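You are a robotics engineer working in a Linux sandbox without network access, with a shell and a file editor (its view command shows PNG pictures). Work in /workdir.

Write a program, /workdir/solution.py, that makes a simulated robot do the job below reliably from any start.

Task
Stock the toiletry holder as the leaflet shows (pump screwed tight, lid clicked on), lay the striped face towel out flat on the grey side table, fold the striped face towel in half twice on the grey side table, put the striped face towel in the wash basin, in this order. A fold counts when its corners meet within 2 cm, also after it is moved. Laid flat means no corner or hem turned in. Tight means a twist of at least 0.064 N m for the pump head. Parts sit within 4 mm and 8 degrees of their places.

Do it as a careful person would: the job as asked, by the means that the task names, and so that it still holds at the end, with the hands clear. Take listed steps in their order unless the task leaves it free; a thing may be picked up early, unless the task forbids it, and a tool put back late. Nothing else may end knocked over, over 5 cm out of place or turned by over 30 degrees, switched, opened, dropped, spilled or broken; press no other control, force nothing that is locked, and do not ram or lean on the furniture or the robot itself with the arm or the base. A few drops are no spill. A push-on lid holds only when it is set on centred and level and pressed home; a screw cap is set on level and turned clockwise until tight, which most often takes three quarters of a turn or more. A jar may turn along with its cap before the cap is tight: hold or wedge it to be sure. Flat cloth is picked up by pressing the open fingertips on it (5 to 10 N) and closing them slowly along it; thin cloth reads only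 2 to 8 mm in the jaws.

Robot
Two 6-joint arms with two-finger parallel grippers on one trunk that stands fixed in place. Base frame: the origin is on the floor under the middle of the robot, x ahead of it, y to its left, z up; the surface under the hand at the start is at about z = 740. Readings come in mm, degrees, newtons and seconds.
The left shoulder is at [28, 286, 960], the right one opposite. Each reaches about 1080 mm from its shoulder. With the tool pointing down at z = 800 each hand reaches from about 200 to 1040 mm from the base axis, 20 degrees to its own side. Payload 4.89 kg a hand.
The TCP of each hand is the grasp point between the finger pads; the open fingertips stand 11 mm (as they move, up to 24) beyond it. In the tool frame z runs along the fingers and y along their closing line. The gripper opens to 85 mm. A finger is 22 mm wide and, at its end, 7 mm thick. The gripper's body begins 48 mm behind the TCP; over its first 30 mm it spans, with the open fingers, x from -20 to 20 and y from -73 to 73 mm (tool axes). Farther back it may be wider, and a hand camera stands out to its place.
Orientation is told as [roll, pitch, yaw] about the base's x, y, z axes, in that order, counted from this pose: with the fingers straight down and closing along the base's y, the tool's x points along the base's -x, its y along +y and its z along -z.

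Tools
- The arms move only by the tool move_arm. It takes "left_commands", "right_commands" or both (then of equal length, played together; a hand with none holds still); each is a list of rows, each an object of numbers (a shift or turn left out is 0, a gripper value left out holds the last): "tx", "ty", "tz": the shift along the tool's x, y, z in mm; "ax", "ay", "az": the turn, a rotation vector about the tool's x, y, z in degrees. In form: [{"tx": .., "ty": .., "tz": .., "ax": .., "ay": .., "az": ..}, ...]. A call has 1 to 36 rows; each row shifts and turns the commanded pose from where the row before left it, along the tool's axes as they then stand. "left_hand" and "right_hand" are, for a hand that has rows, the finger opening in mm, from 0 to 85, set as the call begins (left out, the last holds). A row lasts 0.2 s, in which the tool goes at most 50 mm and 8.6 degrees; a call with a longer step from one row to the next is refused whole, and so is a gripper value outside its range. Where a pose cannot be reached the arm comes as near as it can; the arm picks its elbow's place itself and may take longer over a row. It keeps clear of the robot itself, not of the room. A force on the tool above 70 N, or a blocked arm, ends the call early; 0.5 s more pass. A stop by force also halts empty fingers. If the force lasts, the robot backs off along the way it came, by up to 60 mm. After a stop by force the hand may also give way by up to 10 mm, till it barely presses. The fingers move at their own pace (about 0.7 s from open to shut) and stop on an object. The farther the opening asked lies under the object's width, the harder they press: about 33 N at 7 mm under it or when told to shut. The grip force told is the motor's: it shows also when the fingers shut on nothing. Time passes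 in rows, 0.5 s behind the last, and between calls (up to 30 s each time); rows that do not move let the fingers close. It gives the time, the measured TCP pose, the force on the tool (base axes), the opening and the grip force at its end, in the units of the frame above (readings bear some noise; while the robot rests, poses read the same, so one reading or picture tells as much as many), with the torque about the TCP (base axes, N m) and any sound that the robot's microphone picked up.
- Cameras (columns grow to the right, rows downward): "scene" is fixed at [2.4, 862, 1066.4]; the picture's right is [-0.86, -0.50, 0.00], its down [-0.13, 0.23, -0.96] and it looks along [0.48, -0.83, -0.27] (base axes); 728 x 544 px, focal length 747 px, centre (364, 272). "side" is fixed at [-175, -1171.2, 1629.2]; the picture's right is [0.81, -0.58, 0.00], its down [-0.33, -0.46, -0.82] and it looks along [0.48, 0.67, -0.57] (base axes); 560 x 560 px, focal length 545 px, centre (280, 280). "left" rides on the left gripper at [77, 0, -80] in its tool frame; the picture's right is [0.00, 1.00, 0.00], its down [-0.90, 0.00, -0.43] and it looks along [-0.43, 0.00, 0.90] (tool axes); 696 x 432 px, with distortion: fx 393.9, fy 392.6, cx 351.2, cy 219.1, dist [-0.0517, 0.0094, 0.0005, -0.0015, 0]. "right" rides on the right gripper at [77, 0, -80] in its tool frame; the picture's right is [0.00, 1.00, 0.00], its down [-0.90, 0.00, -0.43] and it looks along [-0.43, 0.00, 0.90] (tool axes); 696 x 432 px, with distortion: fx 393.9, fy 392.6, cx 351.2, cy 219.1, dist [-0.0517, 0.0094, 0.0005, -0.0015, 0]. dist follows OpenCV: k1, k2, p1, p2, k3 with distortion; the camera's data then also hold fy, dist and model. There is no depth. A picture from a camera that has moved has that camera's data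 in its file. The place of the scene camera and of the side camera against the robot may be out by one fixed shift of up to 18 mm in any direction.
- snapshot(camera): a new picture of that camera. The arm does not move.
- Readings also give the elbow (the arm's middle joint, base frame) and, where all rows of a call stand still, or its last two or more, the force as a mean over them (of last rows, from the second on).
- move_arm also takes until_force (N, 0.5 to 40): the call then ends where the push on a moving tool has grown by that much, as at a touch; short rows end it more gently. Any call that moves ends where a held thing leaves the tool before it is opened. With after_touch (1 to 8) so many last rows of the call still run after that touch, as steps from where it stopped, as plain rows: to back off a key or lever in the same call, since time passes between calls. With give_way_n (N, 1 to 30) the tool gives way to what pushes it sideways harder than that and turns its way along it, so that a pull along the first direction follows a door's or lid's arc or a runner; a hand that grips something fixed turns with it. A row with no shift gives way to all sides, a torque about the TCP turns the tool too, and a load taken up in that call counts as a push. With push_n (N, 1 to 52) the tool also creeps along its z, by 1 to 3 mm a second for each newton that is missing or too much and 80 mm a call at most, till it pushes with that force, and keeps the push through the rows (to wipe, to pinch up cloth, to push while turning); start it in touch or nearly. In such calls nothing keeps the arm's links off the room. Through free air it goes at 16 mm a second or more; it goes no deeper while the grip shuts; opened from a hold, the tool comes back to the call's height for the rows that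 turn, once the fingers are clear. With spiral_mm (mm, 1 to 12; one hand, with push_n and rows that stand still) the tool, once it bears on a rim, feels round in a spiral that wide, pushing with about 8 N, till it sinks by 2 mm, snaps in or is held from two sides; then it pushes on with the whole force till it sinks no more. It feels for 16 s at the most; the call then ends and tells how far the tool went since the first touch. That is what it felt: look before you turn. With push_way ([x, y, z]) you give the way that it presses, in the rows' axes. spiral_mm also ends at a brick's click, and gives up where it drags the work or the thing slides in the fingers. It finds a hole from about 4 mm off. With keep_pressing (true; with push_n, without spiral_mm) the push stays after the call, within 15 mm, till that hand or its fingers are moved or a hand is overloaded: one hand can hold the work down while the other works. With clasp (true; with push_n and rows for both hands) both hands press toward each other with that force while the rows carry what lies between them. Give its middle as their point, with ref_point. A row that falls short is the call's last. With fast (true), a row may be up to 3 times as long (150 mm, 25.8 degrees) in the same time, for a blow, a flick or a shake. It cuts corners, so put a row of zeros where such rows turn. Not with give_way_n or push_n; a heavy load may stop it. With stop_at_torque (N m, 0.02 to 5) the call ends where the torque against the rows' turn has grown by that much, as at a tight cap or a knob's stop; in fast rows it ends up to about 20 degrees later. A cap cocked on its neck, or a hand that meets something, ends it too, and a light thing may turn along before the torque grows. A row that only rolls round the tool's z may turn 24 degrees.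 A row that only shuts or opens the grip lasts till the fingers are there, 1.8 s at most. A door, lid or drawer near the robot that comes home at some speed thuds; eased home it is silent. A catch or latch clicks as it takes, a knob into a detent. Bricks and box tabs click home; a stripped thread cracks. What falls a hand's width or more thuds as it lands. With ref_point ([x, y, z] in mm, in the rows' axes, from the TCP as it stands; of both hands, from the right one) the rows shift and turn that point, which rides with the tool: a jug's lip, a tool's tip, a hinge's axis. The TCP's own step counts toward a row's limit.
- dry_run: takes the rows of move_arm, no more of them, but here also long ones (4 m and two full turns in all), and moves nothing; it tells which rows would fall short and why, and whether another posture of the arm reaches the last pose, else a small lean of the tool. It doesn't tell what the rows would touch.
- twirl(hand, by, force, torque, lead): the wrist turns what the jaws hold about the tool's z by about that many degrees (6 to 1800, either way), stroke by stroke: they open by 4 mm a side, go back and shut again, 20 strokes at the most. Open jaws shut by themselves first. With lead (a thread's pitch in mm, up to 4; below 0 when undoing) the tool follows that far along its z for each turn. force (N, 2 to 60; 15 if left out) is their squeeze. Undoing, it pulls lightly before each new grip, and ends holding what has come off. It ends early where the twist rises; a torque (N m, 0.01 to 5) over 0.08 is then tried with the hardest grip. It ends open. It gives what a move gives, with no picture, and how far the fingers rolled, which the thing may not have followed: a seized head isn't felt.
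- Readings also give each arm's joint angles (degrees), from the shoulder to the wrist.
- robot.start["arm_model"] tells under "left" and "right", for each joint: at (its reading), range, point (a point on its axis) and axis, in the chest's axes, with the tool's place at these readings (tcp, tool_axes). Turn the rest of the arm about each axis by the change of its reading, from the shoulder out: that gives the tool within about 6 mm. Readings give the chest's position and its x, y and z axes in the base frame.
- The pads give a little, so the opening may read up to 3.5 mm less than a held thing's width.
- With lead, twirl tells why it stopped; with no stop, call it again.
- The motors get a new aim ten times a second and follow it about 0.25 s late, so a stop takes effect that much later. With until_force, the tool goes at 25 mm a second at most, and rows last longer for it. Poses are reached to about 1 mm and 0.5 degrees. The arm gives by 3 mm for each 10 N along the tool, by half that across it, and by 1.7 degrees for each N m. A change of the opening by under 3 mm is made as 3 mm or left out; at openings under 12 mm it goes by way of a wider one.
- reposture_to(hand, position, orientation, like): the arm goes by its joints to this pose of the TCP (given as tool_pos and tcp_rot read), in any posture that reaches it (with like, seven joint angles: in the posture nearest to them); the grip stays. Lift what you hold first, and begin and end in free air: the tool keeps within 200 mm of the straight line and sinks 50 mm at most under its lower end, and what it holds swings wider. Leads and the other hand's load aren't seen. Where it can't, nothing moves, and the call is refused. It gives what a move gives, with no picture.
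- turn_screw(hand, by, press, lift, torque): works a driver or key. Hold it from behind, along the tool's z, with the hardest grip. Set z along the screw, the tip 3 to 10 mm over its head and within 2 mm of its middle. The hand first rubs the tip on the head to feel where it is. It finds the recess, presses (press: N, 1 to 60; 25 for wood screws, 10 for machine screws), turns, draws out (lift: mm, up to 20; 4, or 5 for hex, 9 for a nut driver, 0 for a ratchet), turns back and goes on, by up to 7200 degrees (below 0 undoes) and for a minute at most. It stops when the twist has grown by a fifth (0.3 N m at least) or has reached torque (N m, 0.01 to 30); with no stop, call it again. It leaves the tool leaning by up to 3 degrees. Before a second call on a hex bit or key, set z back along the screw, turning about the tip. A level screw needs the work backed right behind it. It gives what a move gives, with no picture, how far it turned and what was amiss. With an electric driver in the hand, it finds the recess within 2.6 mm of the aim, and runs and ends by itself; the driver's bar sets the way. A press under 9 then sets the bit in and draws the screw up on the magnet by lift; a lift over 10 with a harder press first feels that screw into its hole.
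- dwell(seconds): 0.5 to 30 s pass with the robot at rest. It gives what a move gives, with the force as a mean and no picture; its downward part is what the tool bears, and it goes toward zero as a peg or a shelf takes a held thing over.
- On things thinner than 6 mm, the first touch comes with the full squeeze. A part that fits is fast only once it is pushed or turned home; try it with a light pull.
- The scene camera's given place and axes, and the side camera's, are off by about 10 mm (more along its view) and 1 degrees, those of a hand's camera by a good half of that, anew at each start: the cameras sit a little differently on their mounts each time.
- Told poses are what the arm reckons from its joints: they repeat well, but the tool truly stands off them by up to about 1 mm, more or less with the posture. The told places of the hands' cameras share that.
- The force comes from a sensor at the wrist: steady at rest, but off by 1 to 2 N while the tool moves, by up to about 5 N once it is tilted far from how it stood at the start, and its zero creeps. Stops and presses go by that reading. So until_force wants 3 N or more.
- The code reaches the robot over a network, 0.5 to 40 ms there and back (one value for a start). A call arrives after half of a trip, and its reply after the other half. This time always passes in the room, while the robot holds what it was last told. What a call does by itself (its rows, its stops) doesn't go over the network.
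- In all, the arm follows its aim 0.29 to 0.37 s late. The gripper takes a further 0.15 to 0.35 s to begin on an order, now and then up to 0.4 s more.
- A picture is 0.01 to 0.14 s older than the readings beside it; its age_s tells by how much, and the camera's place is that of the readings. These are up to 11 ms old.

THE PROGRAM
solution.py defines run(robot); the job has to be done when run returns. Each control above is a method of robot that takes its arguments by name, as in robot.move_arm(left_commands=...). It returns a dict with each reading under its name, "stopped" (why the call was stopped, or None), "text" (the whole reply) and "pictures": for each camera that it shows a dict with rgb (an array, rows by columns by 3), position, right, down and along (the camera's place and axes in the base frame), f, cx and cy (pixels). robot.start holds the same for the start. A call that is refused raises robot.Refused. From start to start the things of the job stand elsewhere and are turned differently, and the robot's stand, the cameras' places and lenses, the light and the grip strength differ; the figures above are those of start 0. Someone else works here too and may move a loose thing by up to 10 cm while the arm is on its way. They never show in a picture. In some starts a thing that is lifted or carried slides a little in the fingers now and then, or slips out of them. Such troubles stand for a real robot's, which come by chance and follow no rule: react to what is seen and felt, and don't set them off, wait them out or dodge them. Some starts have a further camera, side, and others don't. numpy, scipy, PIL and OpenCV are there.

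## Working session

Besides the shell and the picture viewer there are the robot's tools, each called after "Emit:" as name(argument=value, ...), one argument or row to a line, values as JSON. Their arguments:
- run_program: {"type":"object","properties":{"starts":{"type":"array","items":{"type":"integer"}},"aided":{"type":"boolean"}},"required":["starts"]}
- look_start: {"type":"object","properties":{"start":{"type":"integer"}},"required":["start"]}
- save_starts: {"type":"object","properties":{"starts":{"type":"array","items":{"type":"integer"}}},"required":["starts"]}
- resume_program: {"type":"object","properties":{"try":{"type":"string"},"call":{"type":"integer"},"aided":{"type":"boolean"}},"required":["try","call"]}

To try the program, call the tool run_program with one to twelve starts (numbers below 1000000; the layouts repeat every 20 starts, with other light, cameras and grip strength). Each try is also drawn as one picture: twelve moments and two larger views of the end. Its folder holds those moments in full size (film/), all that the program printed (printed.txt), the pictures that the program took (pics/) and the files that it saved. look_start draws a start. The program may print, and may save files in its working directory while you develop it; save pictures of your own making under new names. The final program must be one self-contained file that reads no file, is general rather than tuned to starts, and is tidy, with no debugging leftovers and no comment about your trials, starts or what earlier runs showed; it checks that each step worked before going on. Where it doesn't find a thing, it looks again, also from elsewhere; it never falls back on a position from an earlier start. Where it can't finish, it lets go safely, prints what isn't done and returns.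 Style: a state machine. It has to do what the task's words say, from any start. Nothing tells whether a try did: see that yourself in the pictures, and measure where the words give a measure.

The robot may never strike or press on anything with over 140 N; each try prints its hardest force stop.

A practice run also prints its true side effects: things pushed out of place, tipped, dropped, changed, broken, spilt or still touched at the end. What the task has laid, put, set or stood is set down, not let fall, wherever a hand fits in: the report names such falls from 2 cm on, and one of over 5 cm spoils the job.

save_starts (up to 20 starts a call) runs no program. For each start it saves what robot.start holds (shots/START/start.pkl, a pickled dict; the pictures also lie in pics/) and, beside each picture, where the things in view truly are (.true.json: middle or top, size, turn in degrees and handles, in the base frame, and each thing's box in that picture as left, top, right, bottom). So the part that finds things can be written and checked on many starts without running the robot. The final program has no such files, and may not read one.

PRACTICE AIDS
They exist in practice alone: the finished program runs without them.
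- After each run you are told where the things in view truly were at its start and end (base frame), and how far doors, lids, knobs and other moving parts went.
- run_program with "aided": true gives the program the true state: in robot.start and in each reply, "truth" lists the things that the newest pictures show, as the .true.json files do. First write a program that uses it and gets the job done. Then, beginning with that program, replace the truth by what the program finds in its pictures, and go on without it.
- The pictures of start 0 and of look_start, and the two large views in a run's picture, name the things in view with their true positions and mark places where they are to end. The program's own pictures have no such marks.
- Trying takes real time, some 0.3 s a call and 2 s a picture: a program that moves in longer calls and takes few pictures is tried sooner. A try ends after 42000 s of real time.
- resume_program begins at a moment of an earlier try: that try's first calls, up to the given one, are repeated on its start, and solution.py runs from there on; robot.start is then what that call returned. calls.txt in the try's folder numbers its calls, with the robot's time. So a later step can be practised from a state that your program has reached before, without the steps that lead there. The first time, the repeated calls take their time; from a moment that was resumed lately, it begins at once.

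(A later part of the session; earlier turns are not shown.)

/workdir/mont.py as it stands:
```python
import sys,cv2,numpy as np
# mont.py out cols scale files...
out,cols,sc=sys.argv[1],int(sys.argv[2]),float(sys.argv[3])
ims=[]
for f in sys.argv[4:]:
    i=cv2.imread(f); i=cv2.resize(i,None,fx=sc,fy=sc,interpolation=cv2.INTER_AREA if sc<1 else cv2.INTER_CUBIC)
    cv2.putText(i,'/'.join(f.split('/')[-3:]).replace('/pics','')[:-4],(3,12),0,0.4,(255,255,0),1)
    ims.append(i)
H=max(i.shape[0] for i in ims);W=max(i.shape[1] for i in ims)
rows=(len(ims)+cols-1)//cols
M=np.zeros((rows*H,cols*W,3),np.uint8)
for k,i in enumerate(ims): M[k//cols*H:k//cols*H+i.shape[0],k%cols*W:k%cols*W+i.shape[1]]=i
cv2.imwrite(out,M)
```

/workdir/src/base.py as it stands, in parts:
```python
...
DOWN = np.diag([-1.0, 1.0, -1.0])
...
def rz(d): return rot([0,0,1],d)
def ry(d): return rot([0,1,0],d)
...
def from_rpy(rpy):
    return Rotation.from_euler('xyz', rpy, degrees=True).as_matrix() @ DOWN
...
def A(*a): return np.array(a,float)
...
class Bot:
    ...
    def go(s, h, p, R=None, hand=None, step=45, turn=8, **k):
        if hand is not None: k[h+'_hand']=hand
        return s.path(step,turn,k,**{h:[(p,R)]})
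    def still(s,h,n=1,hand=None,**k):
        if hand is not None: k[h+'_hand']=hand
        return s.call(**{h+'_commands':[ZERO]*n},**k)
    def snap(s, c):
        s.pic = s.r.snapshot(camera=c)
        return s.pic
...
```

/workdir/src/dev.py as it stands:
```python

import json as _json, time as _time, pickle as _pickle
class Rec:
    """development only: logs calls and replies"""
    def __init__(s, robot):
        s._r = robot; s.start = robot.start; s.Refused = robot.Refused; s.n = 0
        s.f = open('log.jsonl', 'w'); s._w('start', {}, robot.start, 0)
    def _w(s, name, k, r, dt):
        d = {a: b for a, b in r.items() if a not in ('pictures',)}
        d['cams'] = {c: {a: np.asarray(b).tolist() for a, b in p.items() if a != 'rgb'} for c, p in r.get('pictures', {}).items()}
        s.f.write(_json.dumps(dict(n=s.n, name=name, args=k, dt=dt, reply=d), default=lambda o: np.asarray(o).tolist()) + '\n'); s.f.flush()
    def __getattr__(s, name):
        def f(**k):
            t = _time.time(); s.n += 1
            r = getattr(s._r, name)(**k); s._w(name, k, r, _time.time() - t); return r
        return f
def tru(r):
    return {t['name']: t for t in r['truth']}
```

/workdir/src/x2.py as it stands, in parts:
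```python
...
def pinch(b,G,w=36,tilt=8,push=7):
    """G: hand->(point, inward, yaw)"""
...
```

View /workdir/v/a.png

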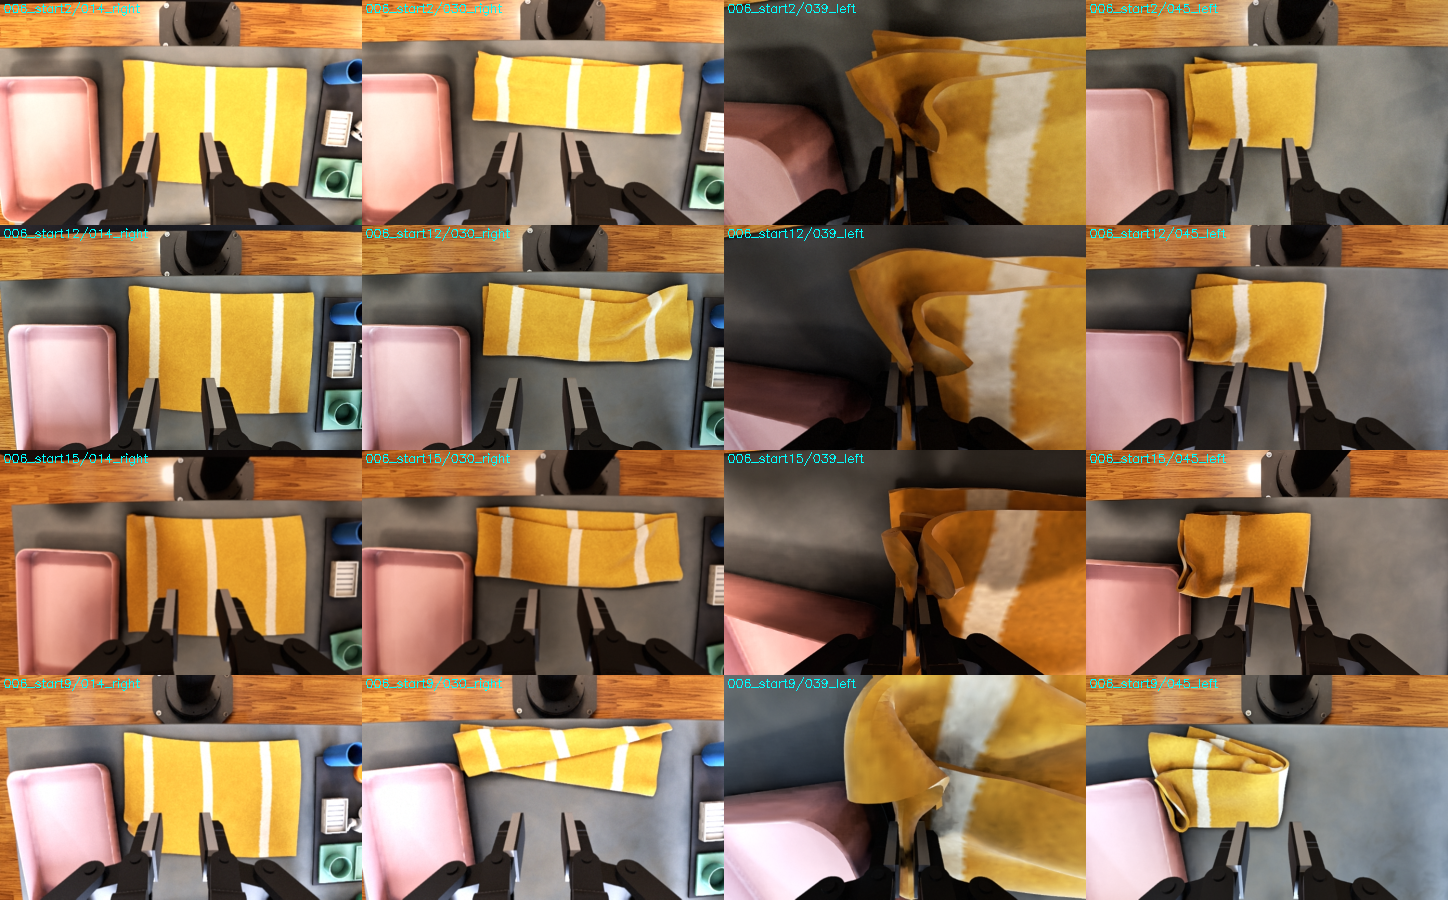

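```bash
cd /workdir; cp src/x2.py src/x2_towel_v1.py
cat > /tmp/a.py <<'E'
exec(open('src/base.py').read())
import json
np.set_printoptions(precision=2)
for run in ('006_start2',):
  last=None;cmd={}
  for l in open(f'runs/{run}/log.jsonl'):
    d=json.loads(l);r=d['reply']
    if 'left_tool_pos' in r: last=r
    for h,c in r['cams'].items():
        if h in('left','right'):
            R=from_rpy(last[h+'_tcp_rot']);p=np.array(last[h+'_tool_pos'])
            Rc=np.array([c['right'],c['down'],c['along']]).T
            Rn=np.array([[0,1,0],[-0.9035,0,-0.4286],[-0.4286,0,0.9035]]).T
            print(d['n'],h,p,(R.T@(c['position']-p)),Rotation.from_matrix(R.T@Rc@Rn.T).as_rotvec(degrees=True),c['age_s'])
print(json.loads(open('runs/006_start2/log.jsonl').readlines()[3])['reply']['text'][:900])
E
python3 /tmp/a.py
```

```text
0 right [ 572.9 -180.8 1055.6] [ 77.5  -0.5 -80. ] [ 0.01 -0.13  0.04] 0.02
0 left [ 492.9  362.7 1071. ] [ 76.74   1.   -79.97] [-0.02 -0.16  0.1 ] 0.029
4 left [421.1  91.2 765.8] [ 76.35   1.01 -79.84] [-0.   -0.18  0.  ] 0.047
5 right [ 527.8 -137.6  766.2] [ 77.72  -0.45 -79.97] [ 0.01 -0.12  0.09] 0.045
11 right [ 404.4 -103.7 1100.2] [ 77.08  -0.76 -80.  ] [-0.02 -0.07  0.05] 0.02
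16 left [578.8 161.  765.1] [ 75.87   0.07 -79.75] [ 0.05 -0.15  0.  ] 0.027
17 right [ 552.3 -223.4  766.6] [ 75.84  -0.53 -79.55] [-0.04 -0.05  0.06] 0.024
19 left [317.  159.5 771. ] [ 75.93  -0.22 -79.8 ] [-0.02 -0.1   0.02] 0.051
20 right [ 301.7 -213.2  771.2] [ 76.29  -0.59 -79.74] [-0.   -0.16  0.02] 0.025
24 right [ 404.7 -105.1 1049.9] [ 76.98  -0.74 -79.72] [-0.01 -0.07  0.09] 0.022
29 left [374.5 166.3 768.6] [ 76.95   0.7  -79.95] [-0.01 -0.09  0.04] 0.019
31 left [ 353.7 -226.7  778.1] [ 77.05   0.8  -79.95] [ 0.02 -0.13  0.1 ] 0.027
36 left [ 385.  -124.1  980.2] [ 76.6    1.05 -80.04] [-0.07 -0.05  0.04] 0.048
time: 6.7
left_tool_pos: [421.1, 91.2, 765.8]
left_tcp_rot: [-9.0, 0.0, 18.4]
left_ft_force: [-1.2, 0.6, 6.4]
left_moment: [0.03, -0.07, 0.0]
left_grip_width: 2.2
left_grip_force: 26.8
left_joint angles: [22.9, 23.6, 0.0, 131.3, 160.9, 83.3, 41.7]
left_elbow: [214.1, 347.0, 1349.1]
right_tool_pos: [527.8, -137.6, 766.2]
right_tcp_rot: [9.3, -0.4, 26.6]
right_ft_force: [0.1, 2.2, 6.7]
right_moment: [-0.01, 0.03, 0.0]
right_grip_width: 3.0
right_grip_force: 26.9
right_joint angles: [12.7, 28.9, 0.0, 116.8, 143.8, 80.9, -14.0]
right_elbow: [259.1, -368.0, 1332.0]
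left joints allow a turn about the tool's z of: [210.0, -130.0]
right joints allow a turn about the tool's z of: [190.0, -160.0]
chest position: [-0.3, 0.0, 960.2]
chest axes: [[1.0, 0.0, 0.0002], [0.0, 1.0, -0.0001], [-0.0002, 0.0001, 1.0]]
```

```bash
cd /workdir
cat > src/x3.py <<'E'
def run(robot):
    robot=Rec(robot); b=Bot(robot); T=tru(robot.start)
    def look(target,dist,yaw,pitch,h='left',up=0.15):
        R=rz(yaw)@ry(pitch)@DOWN
        al=R@(A(-0.4286,0,0.9035)+up*A(0.9035,0,0.4286)); al/=np.linalg.norm(al)
        p=np.array(target)-dist*al-R@np.array([77,0,-80])
        b.go(h,p,R,step=140,turn=24,fast=True)
        if b.last['stopped']: print(b.last['stopped'])
        b.still(h)
        return b.snap(h)
    b.go('right',[450,-480,1100],DOWN)
    r=look([470,300,750],520,0,25); T.update(tru(r))
    c=np.array(T['toiletry board']['centre'])+[-10,0,10]
    look(c,350,-90,10);look(c,350,0,-10);look(c,350,0,45);look(c,350,90,10)
    for n,yaw in (('toiletry holder',0),('body wash bottle',30),('pump head',-40),('soap dish',0),('guest soap',20),('sipping beaker',-20),('spout lid',0)):
        look(np.array(T[n]['centre']),230,yaw,0)
    if round(robot.start['left_tool_pos'][1])==474 or round(robot.start['left_tool_pos'][1])==169:
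        for n,yaw,pitch in (('toiletry holder',60,-15),('toiletry holder',-60,-15),('toiletry holder',0,25),('pump head',60,-20),('pump head',-30,-25),('pump head',0,25),('spout lid',60,-25),('spout lid',0,-25),('soap dish',70,-20),('body wash bottle',40,-20)):
            look(np.array(T[n]['centre']),240,yaw,pitch)
    t=np.array(T['striped face towel']['centre'])
    look(t,480,0,25);look(t+[0,-150,0],520,-50,5);look(t,330,0,15)
E
cat src/base.py src/dev.py src/x3.py > solution.py
```

```text
(no output)
```

Emit:
run_program(
  starts=[0,3,4,6,7,8,9,10,13,14,18,19],
  aided=true,
)

```text
start 0: the program ran to its end; ended at 63 s after 76 calls; force stops 0; side effects: none; picture: runs/007_start0/film.png
truly, at the start (base frame, mm): toiletry holder middle [591.0, 197.0, 763.0], turned 98.0 degrees; body wash bottle middle [424.0, 360.0, 786.0], turned 135.0 degrees; soap dish middle [434.0, 147.0, 755.0], turned -93.0 degrees; guest soap middle [347.0, 311.0, 757.0], turned -93.0 degrees; sipping beaker middle [315.0, 124.0, 781.0], turned 3.0 degrees; pump head middle [396.0, 232.0, 764.0], turned 104.0 degrees; spout lid middle [338.0, 231.0, 761.0], turned -93.0 degrees; striped face towel middle [502.0, -110.0, 763.0], its own corners [[585.0, -27.0, 743.0], [505.0, -152.0, 742.0], [535.0, -220.0, 743.0], [437.0, 30.0, 746.0]], 28% lying open; grey side table top [610.0, -120.0, 740.0], turned -90.0 degrees; basin top [445.0, -445.0, 744.0], turned -93.0 degrees; bed bath leaflet middle [828.0, -127.0, 873.0], turned -94.0 degrees; pump stand middle [438.0, 232.0, 771.0], turned -93.0 degrees; toiletry board middle [458.0, 225.0, 743.0], turned -93.0 degrees; wash basin middle [445.0, -445.0, 765.0], turned -93.0 degrees; green school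 t-shirt middle [778.0, 244.0, 772.0], its own corners (two of the hem, then the upper outer ends) [[699.0, 240.0, 741.0], [771.0, 248.0, 741.0], [827.0, 146.0, 741.0], [723.0, 321.0, 741.0]], the middle of its top edge [862.0, 221.0, 745.0], 20% lying open
truly, at the end (base frame, mm): toiletry holder middle [591.0, 197.0, 763.0], turned 98.0 degrees; body wash bottle middle [424.0, 360.0, 786.0], turned 135.0 degrees; soap dish middle [434.0, 147.0, 755.0], turned -93.0 degrees; guest soap middle [347.0, 311.0, 757.0], turned -93.0 degrees; sipping beaker middle [315.0, 124.0, 781.0], turned 3.0 degrees; pump head middle [396.0, 232.0, 764.0], turned 104.0 degrees; spout lid middle [338.0, 231.0, 761.0], turned -93.0 degrees; striped face towel middle [502.0, -110.0, 763.0], its own corners [[585.0, -27.0, 743.0], [505.0, -152.0, 742.0], [535.0, -220.0, 743.0], [437.0, 30.0, 746.0]], 28% lying open; grey side table top [610.0, -120.0, 740.0], turned -90.0 degrees; basin top [445.0, -445.0, 744.0], turned -93.0 degrees; bed bath leaflet middle [828.0, -127.0, 873.0], turned -94.0 degrees; wash basin middle [445.0, -445.0, 765.0], turned -93.0 degrees; pump stand middle [438.0, 232.0, 771.0], turned -93.0 degrees; toiletry board middle [458.0, 225.0, 743.0], turned -93.0 degrees
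truly, parts that move: art kit box right front ear turns from 90 (shut) to 0 (open) degrees: -0 at the start, -0 to -0 on the way, -0 at the end

start 3: the program ran to its end; ended at 44 s after 46 calls; force stops 0; side effects: none; picture: runs/007_start3/film.png
truly, at the start (base frame, mm): toiletry holder middle [656.0, 205.0, 761.0], turned -93.0 degrees; body wash bottle middle [495.0, 388.0, 787.0], turned -75.0 degrees; soap dish middle [512.0, 211.0, 755.0], turned 76.0 degrees; guest soap middle [357.0, 162.0, 757.0], turned -19.0 degrees; sipping beaker middle [623.0, 374.0, 781.0], turned -122.0 degrees; pump head middle [520.0, 305.0, 758.0], turned -162.0 degrees; spout lid middle [354.0, 286.0, 761.0], turned 141.0 degrees; striped face towel middle [568.0, -63.0, 765.0], its own corners [[642.0, 39.0, 743.0], [569.0, -107.0, 742.0], [618.0, -165.0, 746.0], [507.0, 82.0, 746.0]], 28% lying open; grey side table top [660.0, -70.0, 740.0], turned -90.0 degrees; basin top [511.0, -422.0, 744.0], turned -89.0 degrees; bed bath leaflet middle [861.0, -42.0, 873.0], turned -93.0 degrees; pump stand middle [488.0, 289.0, 771.0], turned -91.0 degrees; toiletry board middle [508.0, 283.0, 743.0], turned -91.0 degrees; green school t-shirt middle [828.0, 295.0, 772.0], its own corners (two of the hem, then the upper outer ends) [[749.0, 290.0, 741.0], [821.0, 298.0, 741.0], [877.0, 196.0, 741.0], [773.0, 372.0, 741.0]], the middle of its top edge [912.0, 272.0, 745.0], 20% lying open; wash basin middle [511.0, -422.0, 765.0], turned -89.0 degrees
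truly, at the end (base frame, mm): toiletry holder middle [656.0, 205.0, 761.0], turned -93.0 degrees; body wash bottle middle [495.0, 388.0, 787.0], turned -75.0 degrees; soap dish middle [512.0, 211.0, 755.0], turned 76.0 degrees; guest soap middle [357.0, 162.0, 757.0], turned -19.0 degrees; sipping beaker middle [623.0, 374.0, 781.0], turned -122.0 degrees; pump head middle [520.0, 305.0, 758.0], turned -162.0 degrees; spout lid middle [354.0, 286.0, 761.0], turned 141.0 degrees; striped face towel middle [568.0, -63.0, 765.0], its own corners [[642.0, 39.0, 743.0], [569.0, -107.0, 742.0], [618.0, -165.0, 746.0], [507.0, 82.0, 746.0]], 28% lying open; grey side table top [660.0, -70.0, 740.0], turned -90.0 degrees; basin top [511.0, -422.0, 744.0], turned -89.0 degrees; bed bath leaflet middle [861.0, -42.0, 873.0], turned -93.0 degrees; wash basin middle [511.0, -422.0, 765.0], turned -89.0 degrees; pump stand middle [488.0, 289.0, 771.0], turned -91.0 degrees; toiletry board middle [508.0, 283.0, 743.0], turned -91.0 degrees

start 4: the program ran to its end; ended at 36 s after 46 calls; force stops 0; side effects: none; picture: runs/007_start4/film.png
truly, at the start (base frame, mm): toiletry holder middle [652.0, 243.0, 763.0], turned 85.0 degrees; body wash bottle middle [565.0, 426.0, 783.0], turned 87.0 degrees; soap dish middle [540.0, 195.0, 755.0], turned -90.0 degrees; guest soap middle [461.0, 386.0, 757.0], turned 12.0 degrees; sipping beaker middle [438.0, 190.0, 781.0], turned -90.0 degrees; pump head middle [517.0, 294.0, 764.0], turned -123.0 degrees; spout lid middle [421.0, 293.0, 761.0], turned 155.0 degrees; striped face towel middle [600.0, -91.0, 764.0], its own corners [[670.0, 15.0, 743.0], [599.0, -142.0, 742.0], [642.0, -201.0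, 743.0], [509.0, 37.0, 746.0]], 28% lying open; grey side table top [710.0, -70.0, 740.0], turned -90.0 degrees; basin top [639.0, -430.0, 744.0], turned -85.0 degrees; green school t-shirt middle [878.0, 294.0, 772.0], its own corners (two of the hem, then the upper outer ends) [[799.0, 290.0, 741.0], [871.0, 298.0, 741.0], [927.0, 196.0, 741.0], [823.0, 371.0, 741.0]], the middle of its top edge [962.0, 271.0, 745.0], 20% lying open; pump stand middle [540.0, 281.0, 771.0], turned -90.0 degrees; toiletry board middle [560.0, 275.0, 743.0], turned -90.0 degrees; spiral notebook middle [895.0, 600.0, 783.0], turned -180.0 degrees; bed bath leaflet middle [909.0, -73.0, 873.0], turned -88.0 degrees; wash basin middle [639.0, -430.0, 765.0], turned -85.0 degrees
truly, at the end (base frame, mm): toiletry holder middle [652.0, 243.0, 763.0], turned 85.0 degrees; body wash bottle middle [565.0, 426.0, 783.0], turned 87.0 degrees; soap dish middle [540.0, 195.0, 755.0], turned -90.0 degrees; guest soap middle [461.0, 386.0, 757.0], turned 12.0 degrees; sipping beaker middle [438.0, 190.0, 781.0], turned -90.0 degrees; pump head middle [517.0, 294.0, 764.0], turned -123.0 degrees; spout lid middle [421.0, 293.0, 761.0], turned 155.0 degrees; striped face towel middle [600.0, -91.0, 764.0], its own corners [[670.0, 15.0, 743.0], [599.0, -142.0, 742.0], [642.0, -201.0, 743.0], [509.0, 37.0, 746.0]], 28% lying open; grey side table top [710.0, -70.0, 740.0], turned -90.0 degrees; basin top [639.0, -430.0, 744.0], turned -85.0 degrees; bed bath leaflet middle [909.0, -73.0, 873.0], turned -88.0 degrees; wash basin middle [639.0, -430.0, 765.0], turned -85.0 degrees

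start 6: the program ran to its end; ended at 37 s after 46 calls; force stops 0; side effects: none; picture: runs/007_start6/film.png
truly, at the start (base frame, mm): toiletry holder middle [610.0, 375.0, 763.0], turned -90.0 degrees; body wash bottle middle [490.0, 455.0, 787.0], turned -90.0 degrees; soap dish middle [490.0, 295.0, 755.0], turned -90.0 degrees; guest soap middle [395.0, 455.0, 757.0], turned -90.0 degrees; sipping beaker middle [388.0, 290.0, 781.0], turned -90.0 degrees; pump head middle [438.0, 391.0, 758.0], turned -67.0 degrees; spout lid middle [347.0, 369.0, 761.0], turned -123.0 degrees; striped face towel middle [536.0, 31.0, 765.0], its own corners [[600.0, 140.0, 743.0], [533.0, -19.0, 742.0], [579.0, -79.0, 743.0], [452.0, 164.0, 746.0]], 28% lying open; grey side table top [660.0, 30.0, 740.0], turned -90.0 degrees; basin top [508.0, -313.0, 744.0], turned -90.0 degrees; pump stand middle [490.0, 381.0, 771.0], turned -90.0 degrees; toiletry board middle [510.0, 375.0, 743.0], turned -90.0 degrees; wash basin middle [508.0, -313.0, 765.0], turned -90.0 degrees; bed bath leaflet middle [862.0, 46.0, 873.0], turned -82.0 degrees; green school t-shirt middle [828.0, 394.0, 772.0], its own corners (two of the hem, then the upper outer ends) [[749.0, 390.0, 741.0], [821.0, 398.0, 741.0], [877.0, 296.0, 741.0], [773.0, 471.0, 741.0]], the middle of its top edge [912.0, 371.0, 745.0], 20% lying open
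truly, at the end (base frame, mm): toiletry holder middle [610.0, 375.0, 763.0], turned -90.0 degrees; body wash bottle middle [490.0, 455.0, 787.0], turned -90.0 degrees; soap dish middle [490.0, 295.0, 755.0], turned -90.0 degrees; guest soap middle [395.0, 455.0, 757.0], turned -90.0 degrees; sipping beaker middle [388.0, 290.0, 781.0], turned -90.0 degrees; pump head middle [438.0, 391.0, 758.0], turned -67.0 degrees; spout lid middle [347.0, 369.0, 761.0], turned -123.0 degrees; striped face towel middle [536.0, 31.0, 765.0], its own corners [[600.0, 140.0, 743.0], [533.0, -19.0, 742.0], [579.0, -79.0, 743.0], [452.0, 164.0, 746.0]], 28% lying open; grey side table top [660.0, 30.0, 740.0], turned -90.0 degrees; basin top [508.0, -313.0, 744.0], turned -90.0 degrees; bed bath leaflet middle [862.0, 46.0, 873.0], turned -82.0 degrees; wash basin middle [508.0, -313.0, 765.0], turned -90.0 degrees; pump stand middle [490.0, 381.0, 771.0], turned -90.0 degrees; toiletry board middle [510.0, 375.0, 743.0], turned -90.0 degrees

start 7: the program ran to its end; ended at 38 s after 46 calls; force stops 0; side effects: none; picture: runs/007_start7/film.png
truly, at the start (base frame, mm): toiletry holder middle [603.0, 314.0, 762.0], turned 83.0 degrees; body wash bottle middle [478.0, 372.0, 787.0], turned -170.0 degrees; soap dish middle [490.0, 195.0, 755.0], turned -90.0 degrees; guest soap middle [378.0, 392.0, 757.0], turned -84.0 degrees; sipping beaker middle [337.0, 178.0, 779.0], turned 29.0 degrees; pump head middle [464.0, 285.0, 765.0], turned 145.0 degrees; spout lid middle [402.0, 275.0, 761.0], turned -176.0 degrees; striped face towel middle [532.0, -88.0, 765.0], its own corners [[589.0, 22.0, 743.0], [528.0, -136.0, 742.0], [576.0, -199.0,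 743.0], [443.0, 38.0, 746.0]], 28% lying open; grey side table top [660.0, -70.0, 740.0], turned -90.0 degrees; basin top [563.0, -417.0, 744.0], turned -95.0 degrees; green school t-shirt middle [828.0, 294.0, 772.0], its own corners (two of the hem, then the upper outer ends) [[749.0, 290.0, 741.0], [821.0, 298.0, 741.0], [877.0, 196.0, 741.0], [773.0, 371.0, 741.0]], the middle of its top edge [912.0, 271.0, 745.0], 20% lying open; pump stand middle [490.0, 281.0, 771.0], turned -90.0 degrees; toiletry board middle [510.0, 275.0, 743.0], turned -90.0 degrees; spiral notebook middle [845.0, 600.0, 783.0], turned -180.0 degrees; wash basin middle [563.0, -417.0, 765.0], turned -95.0 degrees; bed bath leaflet middle [879.0, -57.0, 873.0], turned -89.0 degrees
truly, at the end (base frame, mm): toiletry holder middle [603.0, 314.0, 762.0], turned 83.0 degrees; body wash bottle middle [478.0, 372.0, 787.0], turned -170.0 degrees; soap dish middle [490.0, 195.0, 755.0], turned -90.0 degrees; guest soap middle [378.0, 392.0, 757.0], turned -84.0 degrees; sipping beaker middle [337.0, 178.0, 779.0], turned 29.0 degrees; pump head middle [464.0, 285.0, 765.0], turned 145.0 degrees; spout lid middle [402.0, 275.0, 761.0], turned -176.0 degrees; striped face towel middle [532.0, -88.0, 765.0], its own corners [[589.0, 22.0, 743.0], [528.0, -136.0, 742.0], [576.0, -199.0, 743.0], [443.0, 38.0, 746.0]], 28% lying open; grey side table top [660.0, -70.0, 740.0], turned -90.0 degrees; basin top [563.0, -417.0, 744.0], turned -95.0 degrees; bed bath leaflet middle [879.0, -57.0, 873.0], turned -89.0 degrees; wash basin middle [563.0, -417.0, 765.0], turned -95.0 degrees; pump stand middle [490.0, 281.0, 771.0], turned -90.0 degrees; toiletry board middle [510.0, 275.0, 743.0], turned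 -90.0 degrees

start 8: the program ran to its end; ended at 38 s after 46 calls; force stops 0; side effects: none; picture: runs/007_start8/film.png
truly, at the start (base frame, mm): toiletry holder middle [613.0, 282.0, 763.0], turned -88.0 degrees; body wash bottle middle [517.0, 375.0, 787.0], turned 35.0 degrees; soap dish middle [495.0, 198.0, 755.0], turned -88.0 degrees; guest soap middle [401.0, 383.0, 757.0], turned 13.0 degrees; sipping beaker middle [396.0, 145.0, 779.0], turned 19.0 degrees; pump head middle [526.0, 290.0, 758.0], turned 113.0 degrees; spout lid middle [393.0, 274.0, 761.0], turned -88.0 degrees; striped face towel middle [541.0, -73.0, 765.0], its own corners [[612.0, 32.0, 743.0], [535.0, -119.0, 742.0], [580.0, -183.0, 743.0], [452.0, 58.0, 746.0]], 27% lying open; grey side table top [660.0, -70.0, 740.0], turned -90.0 degrees; basin top [525.0, -393.0, 744.0], turned -80.0 degrees; pump stand middle [493.0, 284.0, 771.0], turned -88.0 degrees; toiletry board middle [513.0, 279.0, 743.0], turned -88.0 degrees; wash basin middle [525.0, -393.0, 765.0], turned -80.0 degrees; bed bath leaflet middle [889.0, -51.0, 873.0], turned -90.0 degrees
truly, at the end (base frame, mm): toiletry holder middle [613.0, 282.0, 763.0], turned -88.0 degrees; body wash bottle middle [517.0, 375.0, 787.0], turned 35.0 degrees; soap dish middle [495.0, 198.0, 755.0], turned -88.0 degrees; guest soap middle [401.0, 383.0, 757.0], turned 13.0 degrees; sipping beaker middle [396.0, 145.0, 779.0], turned 19.0 degrees; pump head middle [526.0, 290.0, 758.0], turned 113.0 degrees; spout lid middle [393.0, 274.0, 761.0], turned -88.0 degrees; striped face towel middle [541.0, -73.0, 765.0], its own corners [[612.0, 32.0, 743.0], [535.0, -119.0, 742.0], [580.0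, -183.0, 743.0], [452.0, 58.0, 746.0]], 27% lying open; grey side table top [660.0, -70.0, 740.0], turned -90.0 degrees; basin top [525.0, -393.0, 744.0], turned -80.0 degrees; bed bath leaflet middle [889.0, -51.0, 873.0], turned -90.0 degrees; wash basin middle [525.0, -393.0, 765.0], turned -80.0 degrees; pump stand middle [493.0, 284.0, 771.0], turned -88.0 degrees; toiletry board middle [513.0, 279.0, 743.0], turned -88.0 degrees

start 9: the program ran to its end; ended at 38 s after 46 calls; force stops 0; side effects: none; picture: runs/007_start9/film.png
truly, at the start (base frame, mm): toiletry holder middle [639.0, 380.0, 763.0], turned -88.0 degrees; body wash bottle middle [468.0, 482.0, 787.0], turned -178.0 degrees; soap dish middle [522.0, 295.0, 755.0], turned -88.0 degrees; guest soap middle [379.0, 462.0, 757.0], turned 21.0 degrees; sipping beaker middle [384.0, 289.0, 781.0], turned 29.0 degrees; pump head middle [553.0, 361.0, 760.0], turned -22.0 degrees; spout lid middle [419.0, 370.0, 761.0], turned -88.0 degrees; striped face towel middle [563.0, -5.0, 765.0], its own corners [[621.0, 104.0, 743.0], [559.0, -53.0, 742.0], [606.0, -117.0, 743.0], [475.0, 127.0, 746.0]], 28% lying open; grey side table top [660.0, 30.0, 740.0], turned -90.0 degrees; basin top [565.0, -318.0, 744.0], turned -85.0 degrees; pump stand middle [519.0, 381.0, 771.0], turned -88.0 degrees; toiletry board middle [539.0, 376.0, 743.0], turned -88.0 degrees; green school t-shirt middle [828.0, 394.0, 772.0], its own corners (two of the hem, then the upper outer ends) [[749.0, 390.0, 741.0], [821.0, 398.0, 741.0], [877.0, 296.0, 741.0], [773.0, 471.0, 741.0]], the middle of its top edge [912.0, 371.0, 745.0], 20% lying open; wash basin middle [565.0, -318.0, 765.0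], turned -85.0 degrees; bed bath leaflet middle [845.0, 35.0, 873.0], turned -85.0 degrees
truly, at the end (base frame, mm): toiletry holder middle [639.0, 380.0, 763.0], turned -88.0 degrees; body wash bottle middle [468.0, 482.0, 787.0], turned -178.0 degrees; soap dish middle [522.0, 295.0, 755.0], turned -88.0 degrees; guest soap middle [379.0, 462.0, 757.0], turned 21.0 degrees; sipping beaker middle [384.0, 289.0, 781.0], turned 29.0 degrees; pump head middle [553.0, 361.0, 760.0], turned -22.0 degrees; spout lid middle [419.0, 370.0, 761.0], turned -88.0 degrees; striped face towel middle [563.0, -5.0, 765.0], its own corners [[621.0, 104.0, 743.0], [559.0, -53.0, 742.0], [606.0, -117.0, 743.0], [475.0, 127.0, 746.0]], 28% lying open; grey side table top [660.0, 30.0, 740.0], turned -90.0 degrees; basin top [565.0, -318.0, 744.0], turned -85.0 degrees; bed bath leaflet middle [845.0, 35.0, 873.0], turned -85.0 degrees; wash basin middle [565.0, -318.0, 765.0], turned -85.0 degrees

start 10: the program ran to its end; ended at 61 s after 76 calls; force stops 0; side effects: none; picture: runs/007_start10/film.png
truly, at the start (base frame, mm): toiletry holder middle [621.0, 374.0, 763.0], turned -91.0 degrees; body wash bottle middle [503.0, 456.0, 787.0], turned -91.0 degrees; soap dish middle [500.0, 296.0, 755.0], turned -91.0 degrees; guest soap middle [379.0, 482.0, 757.0], turned -31.0 degrees; sipping beaker middle [398.0, 293.0, 781.0], turned -91.0 degrees; pump head middle [496.0, 382.0, 785.0], turned -91.0 degrees; spout lid middle [401.0, 377.0, 761.0], turned -91.0 degrees; striped face towel middle [572.0, 49.0, 765.0], its own corners [[649.0, 150.0, 743.0], [577.0, 1.0, 742.0], [601.0, -61.0, 743.0], [505.0, 197.0, 746.0]], 28% lying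 open; grey side table top [660.0, 30.0, 740.0], turned -90.0 degrees; basin top [553.0, -306.0, 744.0], turned -95.0 degrees; pump stand middle [501.0, 382.0, 771.0], turned -91.0 degrees; toiletry board middle [521.0, 376.0, 743.0], turned -91.0 degrees; green school t-shirt middle [828.0, 394.0, 772.0], its own corners (two of the hem, then the upper outer ends) [[749.0, 390.0, 741.0], [821.0, 398.0, 741.0], [877.0, 296.0, 741.0], [773.0, 471.0, 741.0]], the middle of its top edge [912.0, 371.0, 745.0], 20% lying open; bed bath leaflet middle [855.0, 39.0, 873.0], turned -96.0 degrees; wash basin middle [553.0, -306.0, 765.0], turned -95.0 degrees; spiral notebook middle [845.0, 700.0, 783.0], turned -180.0 degrees
truly, at the end (base frame, mm): toiletry holder middle [621.0, 374.0, 763.0], turned -91.0 degrees; body wash bottle middle [503.0, 456.0, 787.0], turned -91.0 degrees; soap dish middle [500.0, 296.0, 755.0], turned -91.0 degrees; guest soap middle [379.0, 482.0, 757.0], turned -31.0 degrees; sipping beaker middle [398.0, 293.0, 781.0], turned -91.0 degrees; pump head middle [496.0, 382.0, 785.0], turned -91.0 degrees; spout lid middle [401.0, 377.0, 761.0], turned -91.0 degrees; striped face towel middle [572.0, 49.0, 765.0], its own corners [[649.0, 150.0, 743.0], [577.0, 1.0, 742.0], [601.0, -61.0, 743.0], [505.0, 197.0, 746.0]], 28% lying open; grey side table top [660.0, 30.0, 740.0], turned -90.0 degrees; basin top [553.0, -306.0, 744.0], turned -95.0 degrees; bed bath leaflet middle [855.0, 39.0, 873.0], turned -96.0 degrees; wash basin middle [553.0, -306.0, 765.0], turned -95.0 degrees; pump stand middle [501.0, 382.0, 771.0], turned -91.0 degrees; toiletry board middle [521.0, 376.0, 743.0], turned -91.0 degrees

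start 13: the program ran to its end; ended at 37 s after 46 calls; force stops 0; side effects: none; picture: runs/007_start13/film.png
truly, at the start (base frame, mm): toiletry holder middle [560.0, 325.0, 763.0], turned -90.0 degrees; body wash bottle middle [471.0, 473.0, 785.0], turned 151.0 degrees; soap dish middle [440.0, 245.0, 755.0], turned -90.0 degrees; guest soap middle [349.0, 443.0, 757.0], turned 76.0 degrees; sipping beaker middle [329.0, 221.0, 781.0], turned 31.0 degrees; pump head middle [409.0, 298.0, 758.0], turned -103.0 degrees; spout lid middle [340.0, 324.0, 761.0], turned -90.0 degrees; striped face towel middle [473.0, -53.0, 764.0], its own corners [[536.0, 54.0, 743.0], [471.0, -98.0, 742.0], [516.0, -160.0, 743.0], [382.0, 72.0, 746.0]], 28% lying open; grey side table top [610.0, -20.0, 740.0], turned -90.0 degrees; basin top [516.0, -360.0, 744.0], turned -100.0 degrees; wash basin middle [516.0, -360.0, 765.0], turned -100.0 degrees; pump stand middle [440.0, 331.0, 771.0], turned -90.0 degrees; toiletry board middle [460.0, 325.0, 743.0], turned -90.0 degrees; bed bath leaflet middle [813.0, -27.0, 873.0], turned -87.0 degrees; green school t-shirt middle [778.0, 344.0, 772.0], its own corners (two of the hem, then the upper outer ends) [[699.0, 340.0, 741.0], [771.0, 348.0, 741.0], [827.0, 246.0, 741.0], [723.0, 421.0, 741.0]], the middle of its top edge [862.0, 321.0, 745.0], 20% lying open
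truly, at the end (base frame, mm): toiletry holder middle [560.0, 325.0, 763.0], turned -90.0 degrees; body wash bottle middle [471.0, 473.0, 785.0], turned 151.0 degrees; soap dish middle [440.0, 245.0, 755.0], turned -90.0 degrees; guest soap middle [349.0, 443.0, 757.0], turned 76.0 degrees; sipping beaker middle [329.0, 221.0, 781.0], turned 31.0 degrees; pump head middle [409.0, 298.0, 758.0], turned -103.0 degrees; spout lid middle [340.0, 324.0, 761.0], turned -90.0 degrees; striped face towel middle [473.0, -53.0, 764.0], its own corners [[536.0, 54.0, 743.0], [471.0, -98.0, 742.0], [516.0, -160.0, 743.0], [382.0, 72.0, 746.0]], 28% lying open; grey side table top [610.0, -20.0, 740.0], turned -90.0 degrees; basin top [516.0, -360.0, 744.0], turned -100.0 degrees; bed bath leaflet middle [813.0, -27.0, 873.0], turned -87.0 degrees; wash basin middle [516.0, -360.0, 765.0], turned -100.0 degrees

start 14: the program ran to its end; ended at 40 s after 46 calls; force stops 0; side effects: none; picture: runs/007_start14/film.png
truly, at the start (base frame, mm): toiletry holder middle [683.0, 307.0, 762.0], turned 74.0 degrees; body wash bottle middle [575.0, 476.0, 787.0], turned 5.0 degrees; soap dish middle [523.0, 303.0, 755.0], turned 11.0 degrees; guest soap middle [458.0, 478.0, 757.0], turned -93.0 degrees; sipping beaker middle [417.0, 265.0, 781.0], turned -90.0 degrees; pump head middle [564.0, 443.0, 767.0], turned 73.0 degrees; spout lid middle [416.0, 384.0, 761.0], turned 121.0 degrees; striped face towel middle [595.0, 9.0, 765.0], its own corners [[658.0, 120.0, 743.0], [591.0, -39.0, 742.0], [633.0, -103.0, 743.0], [502.0, 137.0, 746.0]], 28% lying open; grey side table top [710.0, 30.0, 740.0], turned -90.0 degrees; basin top [571.0, -324.0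, 744.0], turned -93.0 degrees; pump stand middle [540.0, 381.0, 771.0], turned -90.0 degrees; bed bath leaflet middle [919.0, 28.0, 873.0], turned -89.0 degrees; wash basin middle [571.0, -324.0, 765.0], turned -93.0 degrees; toiletry board middle [560.0, 375.0, 743.0], turned -90.0 degrees
truly, at the end (base frame, mm): toiletry holder middle [683.0, 307.0, 762.0], turned 74.0 degrees; body wash bottle middle [575.0, 476.0, 787.0], turned 5.0 degrees; soap dish middle [523.0, 303.0, 755.0], turned 11.0 degrees; guest soap middle [458.0, 478.0, 757.0], turned -93.0 degrees; sipping beaker middle [417.0, 265.0, 781.0], turned -90.0 degrees; pump head middle [564.0, 443.0, 767.0], turned 73.0 degrees; spout lid middle [416.0, 384.0, 761.0], turned 121.0 degrees; striped face towel middle [595.0, 9.0, 765.0], its own corners [[658.0, 120.0, 743.0], [591.0, -39.0, 742.0], [633.0, -103.0, 743.0], [502.0, 137.0, 746.0]], 28% lying open; grey side table top [710.0, 30.0, 740.0], turned -90.0 degrees; basin top [571.0, -324.0, 744.0], turned -93.0 degrees; bed bath leaflet middle [919.0, 28.0, 873.0], turned -89.0 degrees; wash basin middle [571.0, -324.0, 765.0], turned -93.0 degrees

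start 18: the program ran to its end; ended at 36 s after 46 calls; force stops 0; side effects: none; picture: runs/007_start18/film.png
truly, at the start (base frame, mm): toiletry holder middle [522.0, 301.0, 763.0], turned 93.0 degrees; body wash bottle middle [375.0, 364.0, 787.0], turned 100.0 degrees; soap dish middle [390.0, 195.0, 755.0], turned -90.0 degrees; guest soap middle [242.0, 393.0, 755.0], turned 176.0 degrees; sipping beaker middle [257.0, 175.0, 781.0], turned -40.0 degrees; pump head middle [437.0, 276.0, 758.0], turned -35.0 degrees; spout lid middle [262.0, 273.0, 761.0], turned 89.0 degrees; striped face towel middle [471.0, -70.0, 765.0], its own corners [[541.0, 36.0, 743.0], [467.0, -121.0, 742.0], [503.0, -185.0, 743.0], [387.0, 59.0, 746.0]], 28% lying open; grey side table top [560.0, -70.0, 740.0], turned -90.0 degrees; basin top [426.0, -418.0, 744.0], turned -98.0 degrees; green school t-shirt middle [728.0, 294.0, 772.0], its own corners (two of the hem, then the upper outer ends) [[649.0, 290.0, 741.0], [721.0, 298.0, 741.0], [777.0, 196.0, 741.0], [673.0, 371.0, 741.0]], the middle of its top edge [812.0, 271.0, 745.0], 20% lying open; toiletry board middle [410.0, 275.0, 743.0], turned -90.0 degrees; pump stand middle [390.0, 281.0, 771.0], turned -90.0 degrees; bed bath leaflet middle [749.0, -47.0, 873.0], turned -86.0 degrees; wash basin middle [426.0, -418.0, 765.0], turned -98.0 degrees; spiral notebook middle [745.0, 600.0, 783.0], turned -180.0 degrees
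truly, at the end (base frame, mm): toiletry holder middle [522.0, 301.0, 763.0], turned 93.0 degrees; body wash bottle middle [375.0, 364.0, 787.0], turned 100.0 degrees; soap dish middle [390.0, 195.0, 755.0], turned -90.0 degrees; guest soap middle [242.0, 393.0, 755.0], turned 176.0 degrees; sipping beaker middle [257.0, 175.0, 781.0], turned -40.0 degrees; pump head middle [437.0, 276.0, 758.0], turned -35.0 degrees; spout lid middle [262.0, 273.0, 761.0], turned 89.0 degrees; striped face towel middle [471.0, -70.0, 765.0], its own corners [[541.0, 36.0, 743.0], [467.0, -121.0, 742.0], [503.0, -185.0, 743.0], [387.0, 59.0, 746.0]], 28% lying open; grey side table top [560.0, -70.0, 740.0], turned -90.0 degrees; basin top [426.0, -418.0, 744.0], turned -98.0 degrees; bed bath leaflet middle [749.0, -47.0, 873.0], turned -86.0 degrees; wash basin middle [426.0, -418.0, 765.0], turned -98.0 degrees; pump stand middle [390.0, 281.0, 771.0], turned -90.0 degrees; toiletry board middle [410.0, 275.0, 743.0], turned -90.0 degrees

start 19: the program ran to its end; ended at 38 s after 46 calls; force stops 0; side effects: none; picture: runs/007_start19/film.png
truly, at the start (base frame, mm): toiletry holder middle [649.0, 343.0, 762.0], turned -102.0 degrees; body wash bottle middle [472.0, 477.0, 787.0], turned -179.0 degrees; soap dish middle [490.0, 295.0, 755.0], turned -90.0 degrees; guest soap middle [354.0, 478.0, 757.0], turned 36.0 degrees; sipping beaker middle [388.0, 290.0, 781.0], turned -90.0 degrees; pump head middle [519.0, 426.0, 759.0], turned -65.0 degrees; spout lid middle [347.0, 369.0, 761.0], turned -113.0 degrees; striped face towel middle [567.0, 33.0, 765.0], its own corners [[646.0, 128.0, 743.0], [561.0, -15.0, 742.0], [598.0, -85.0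, 743.0], [484.0, 165.0, 746.0]], 28% lying open; grey side table top [660.0, 30.0, 740.0], turned -90.0 degrees; basin top [533.0, -311.0, 744.0], turned -101.0 degrees; pump stand middle [490.0, 381.0, 771.0], turned -90.0 degrees; green school t-shirt middle [828.0, 394.0, 772.0], its own corners (two of the hem, then the upper outer ends) [[749.0, 390.0, 741.0], [821.0, 398.0, 741.0], [877.0, 296.0, 741.0], [773.0, 471.0, 741.0]], the middle of its top edge [912.0, 371.0, 745.0], 20% lying open; toiletry board middle [510.0, 375.0, 743.0], turned -90.0 degrees; wash basin middle [533.0, -311.0, 765.0], turned -101.0 degrees; bed bath leaflet middle [856.0, 21.0, 873.0], turned -94.0 degrees; spiral notebook middle [845.0, 700.0, 783.0], turned -180.0 degrees
truly, at the end (base frame, mm): toiletry holder middle [649.0, 343.0, 762.0], turned -102.0 degrees; body wash bottle middle [472.0, 477.0, 787.0], turned -179.0 degrees; soap dish middle [490.0, 295.0, 755.0], turned -90.0 degrees; guest soap middle [354.0, 478.0, 757.0], turned 36.0 degrees; sipping beaker middle [388.0, 290.0, 781.0], turned -90.0 degrees; pump head middle [519.0, 426.0, 759.0], turned -65.0 degrees; spout lid middle [347.0, 369.0, 761.0], turned -113.0 degrees; striped face towel middle [567.0, 33.0, 765.0], its own corners [[646.0, 128.0, 743.0], [561.0, -15.0, 742.0], [598.0, -85.0, 743.0], [484.0, 165.0, 746.0]], 28% lying open; grey side table top [660.0, 30.0, 740.0], turned -90.0 degrees; basin top [533.0, -311.0, 744.0], turned -101.0 degrees; bed bath leaflet middle [856.0, 21.0, 873.0], turned -94.0 degrees; wash basin middle [533.0, -311.0, 765.0], turned -101.0 degrees; pump stand middle [490.0, 381.0, 771.0], turned -90.0 degrees; toiletry board middle [510.0, 375.0, 743.0], turned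 -90.0 degrees
```

```bash
cd /workdir
python3 - <<'E'
import glob,subprocess
l=sorted(f for f in glob.glob(f'runs/007_start10/pics/*.png') if '000_' not in f)
subprocess.run(['python3','mont.py','v/a.png','2','1']+[l[i] for i in (12,15,16,19,20,21)])
E
```

```text
(no output)
```

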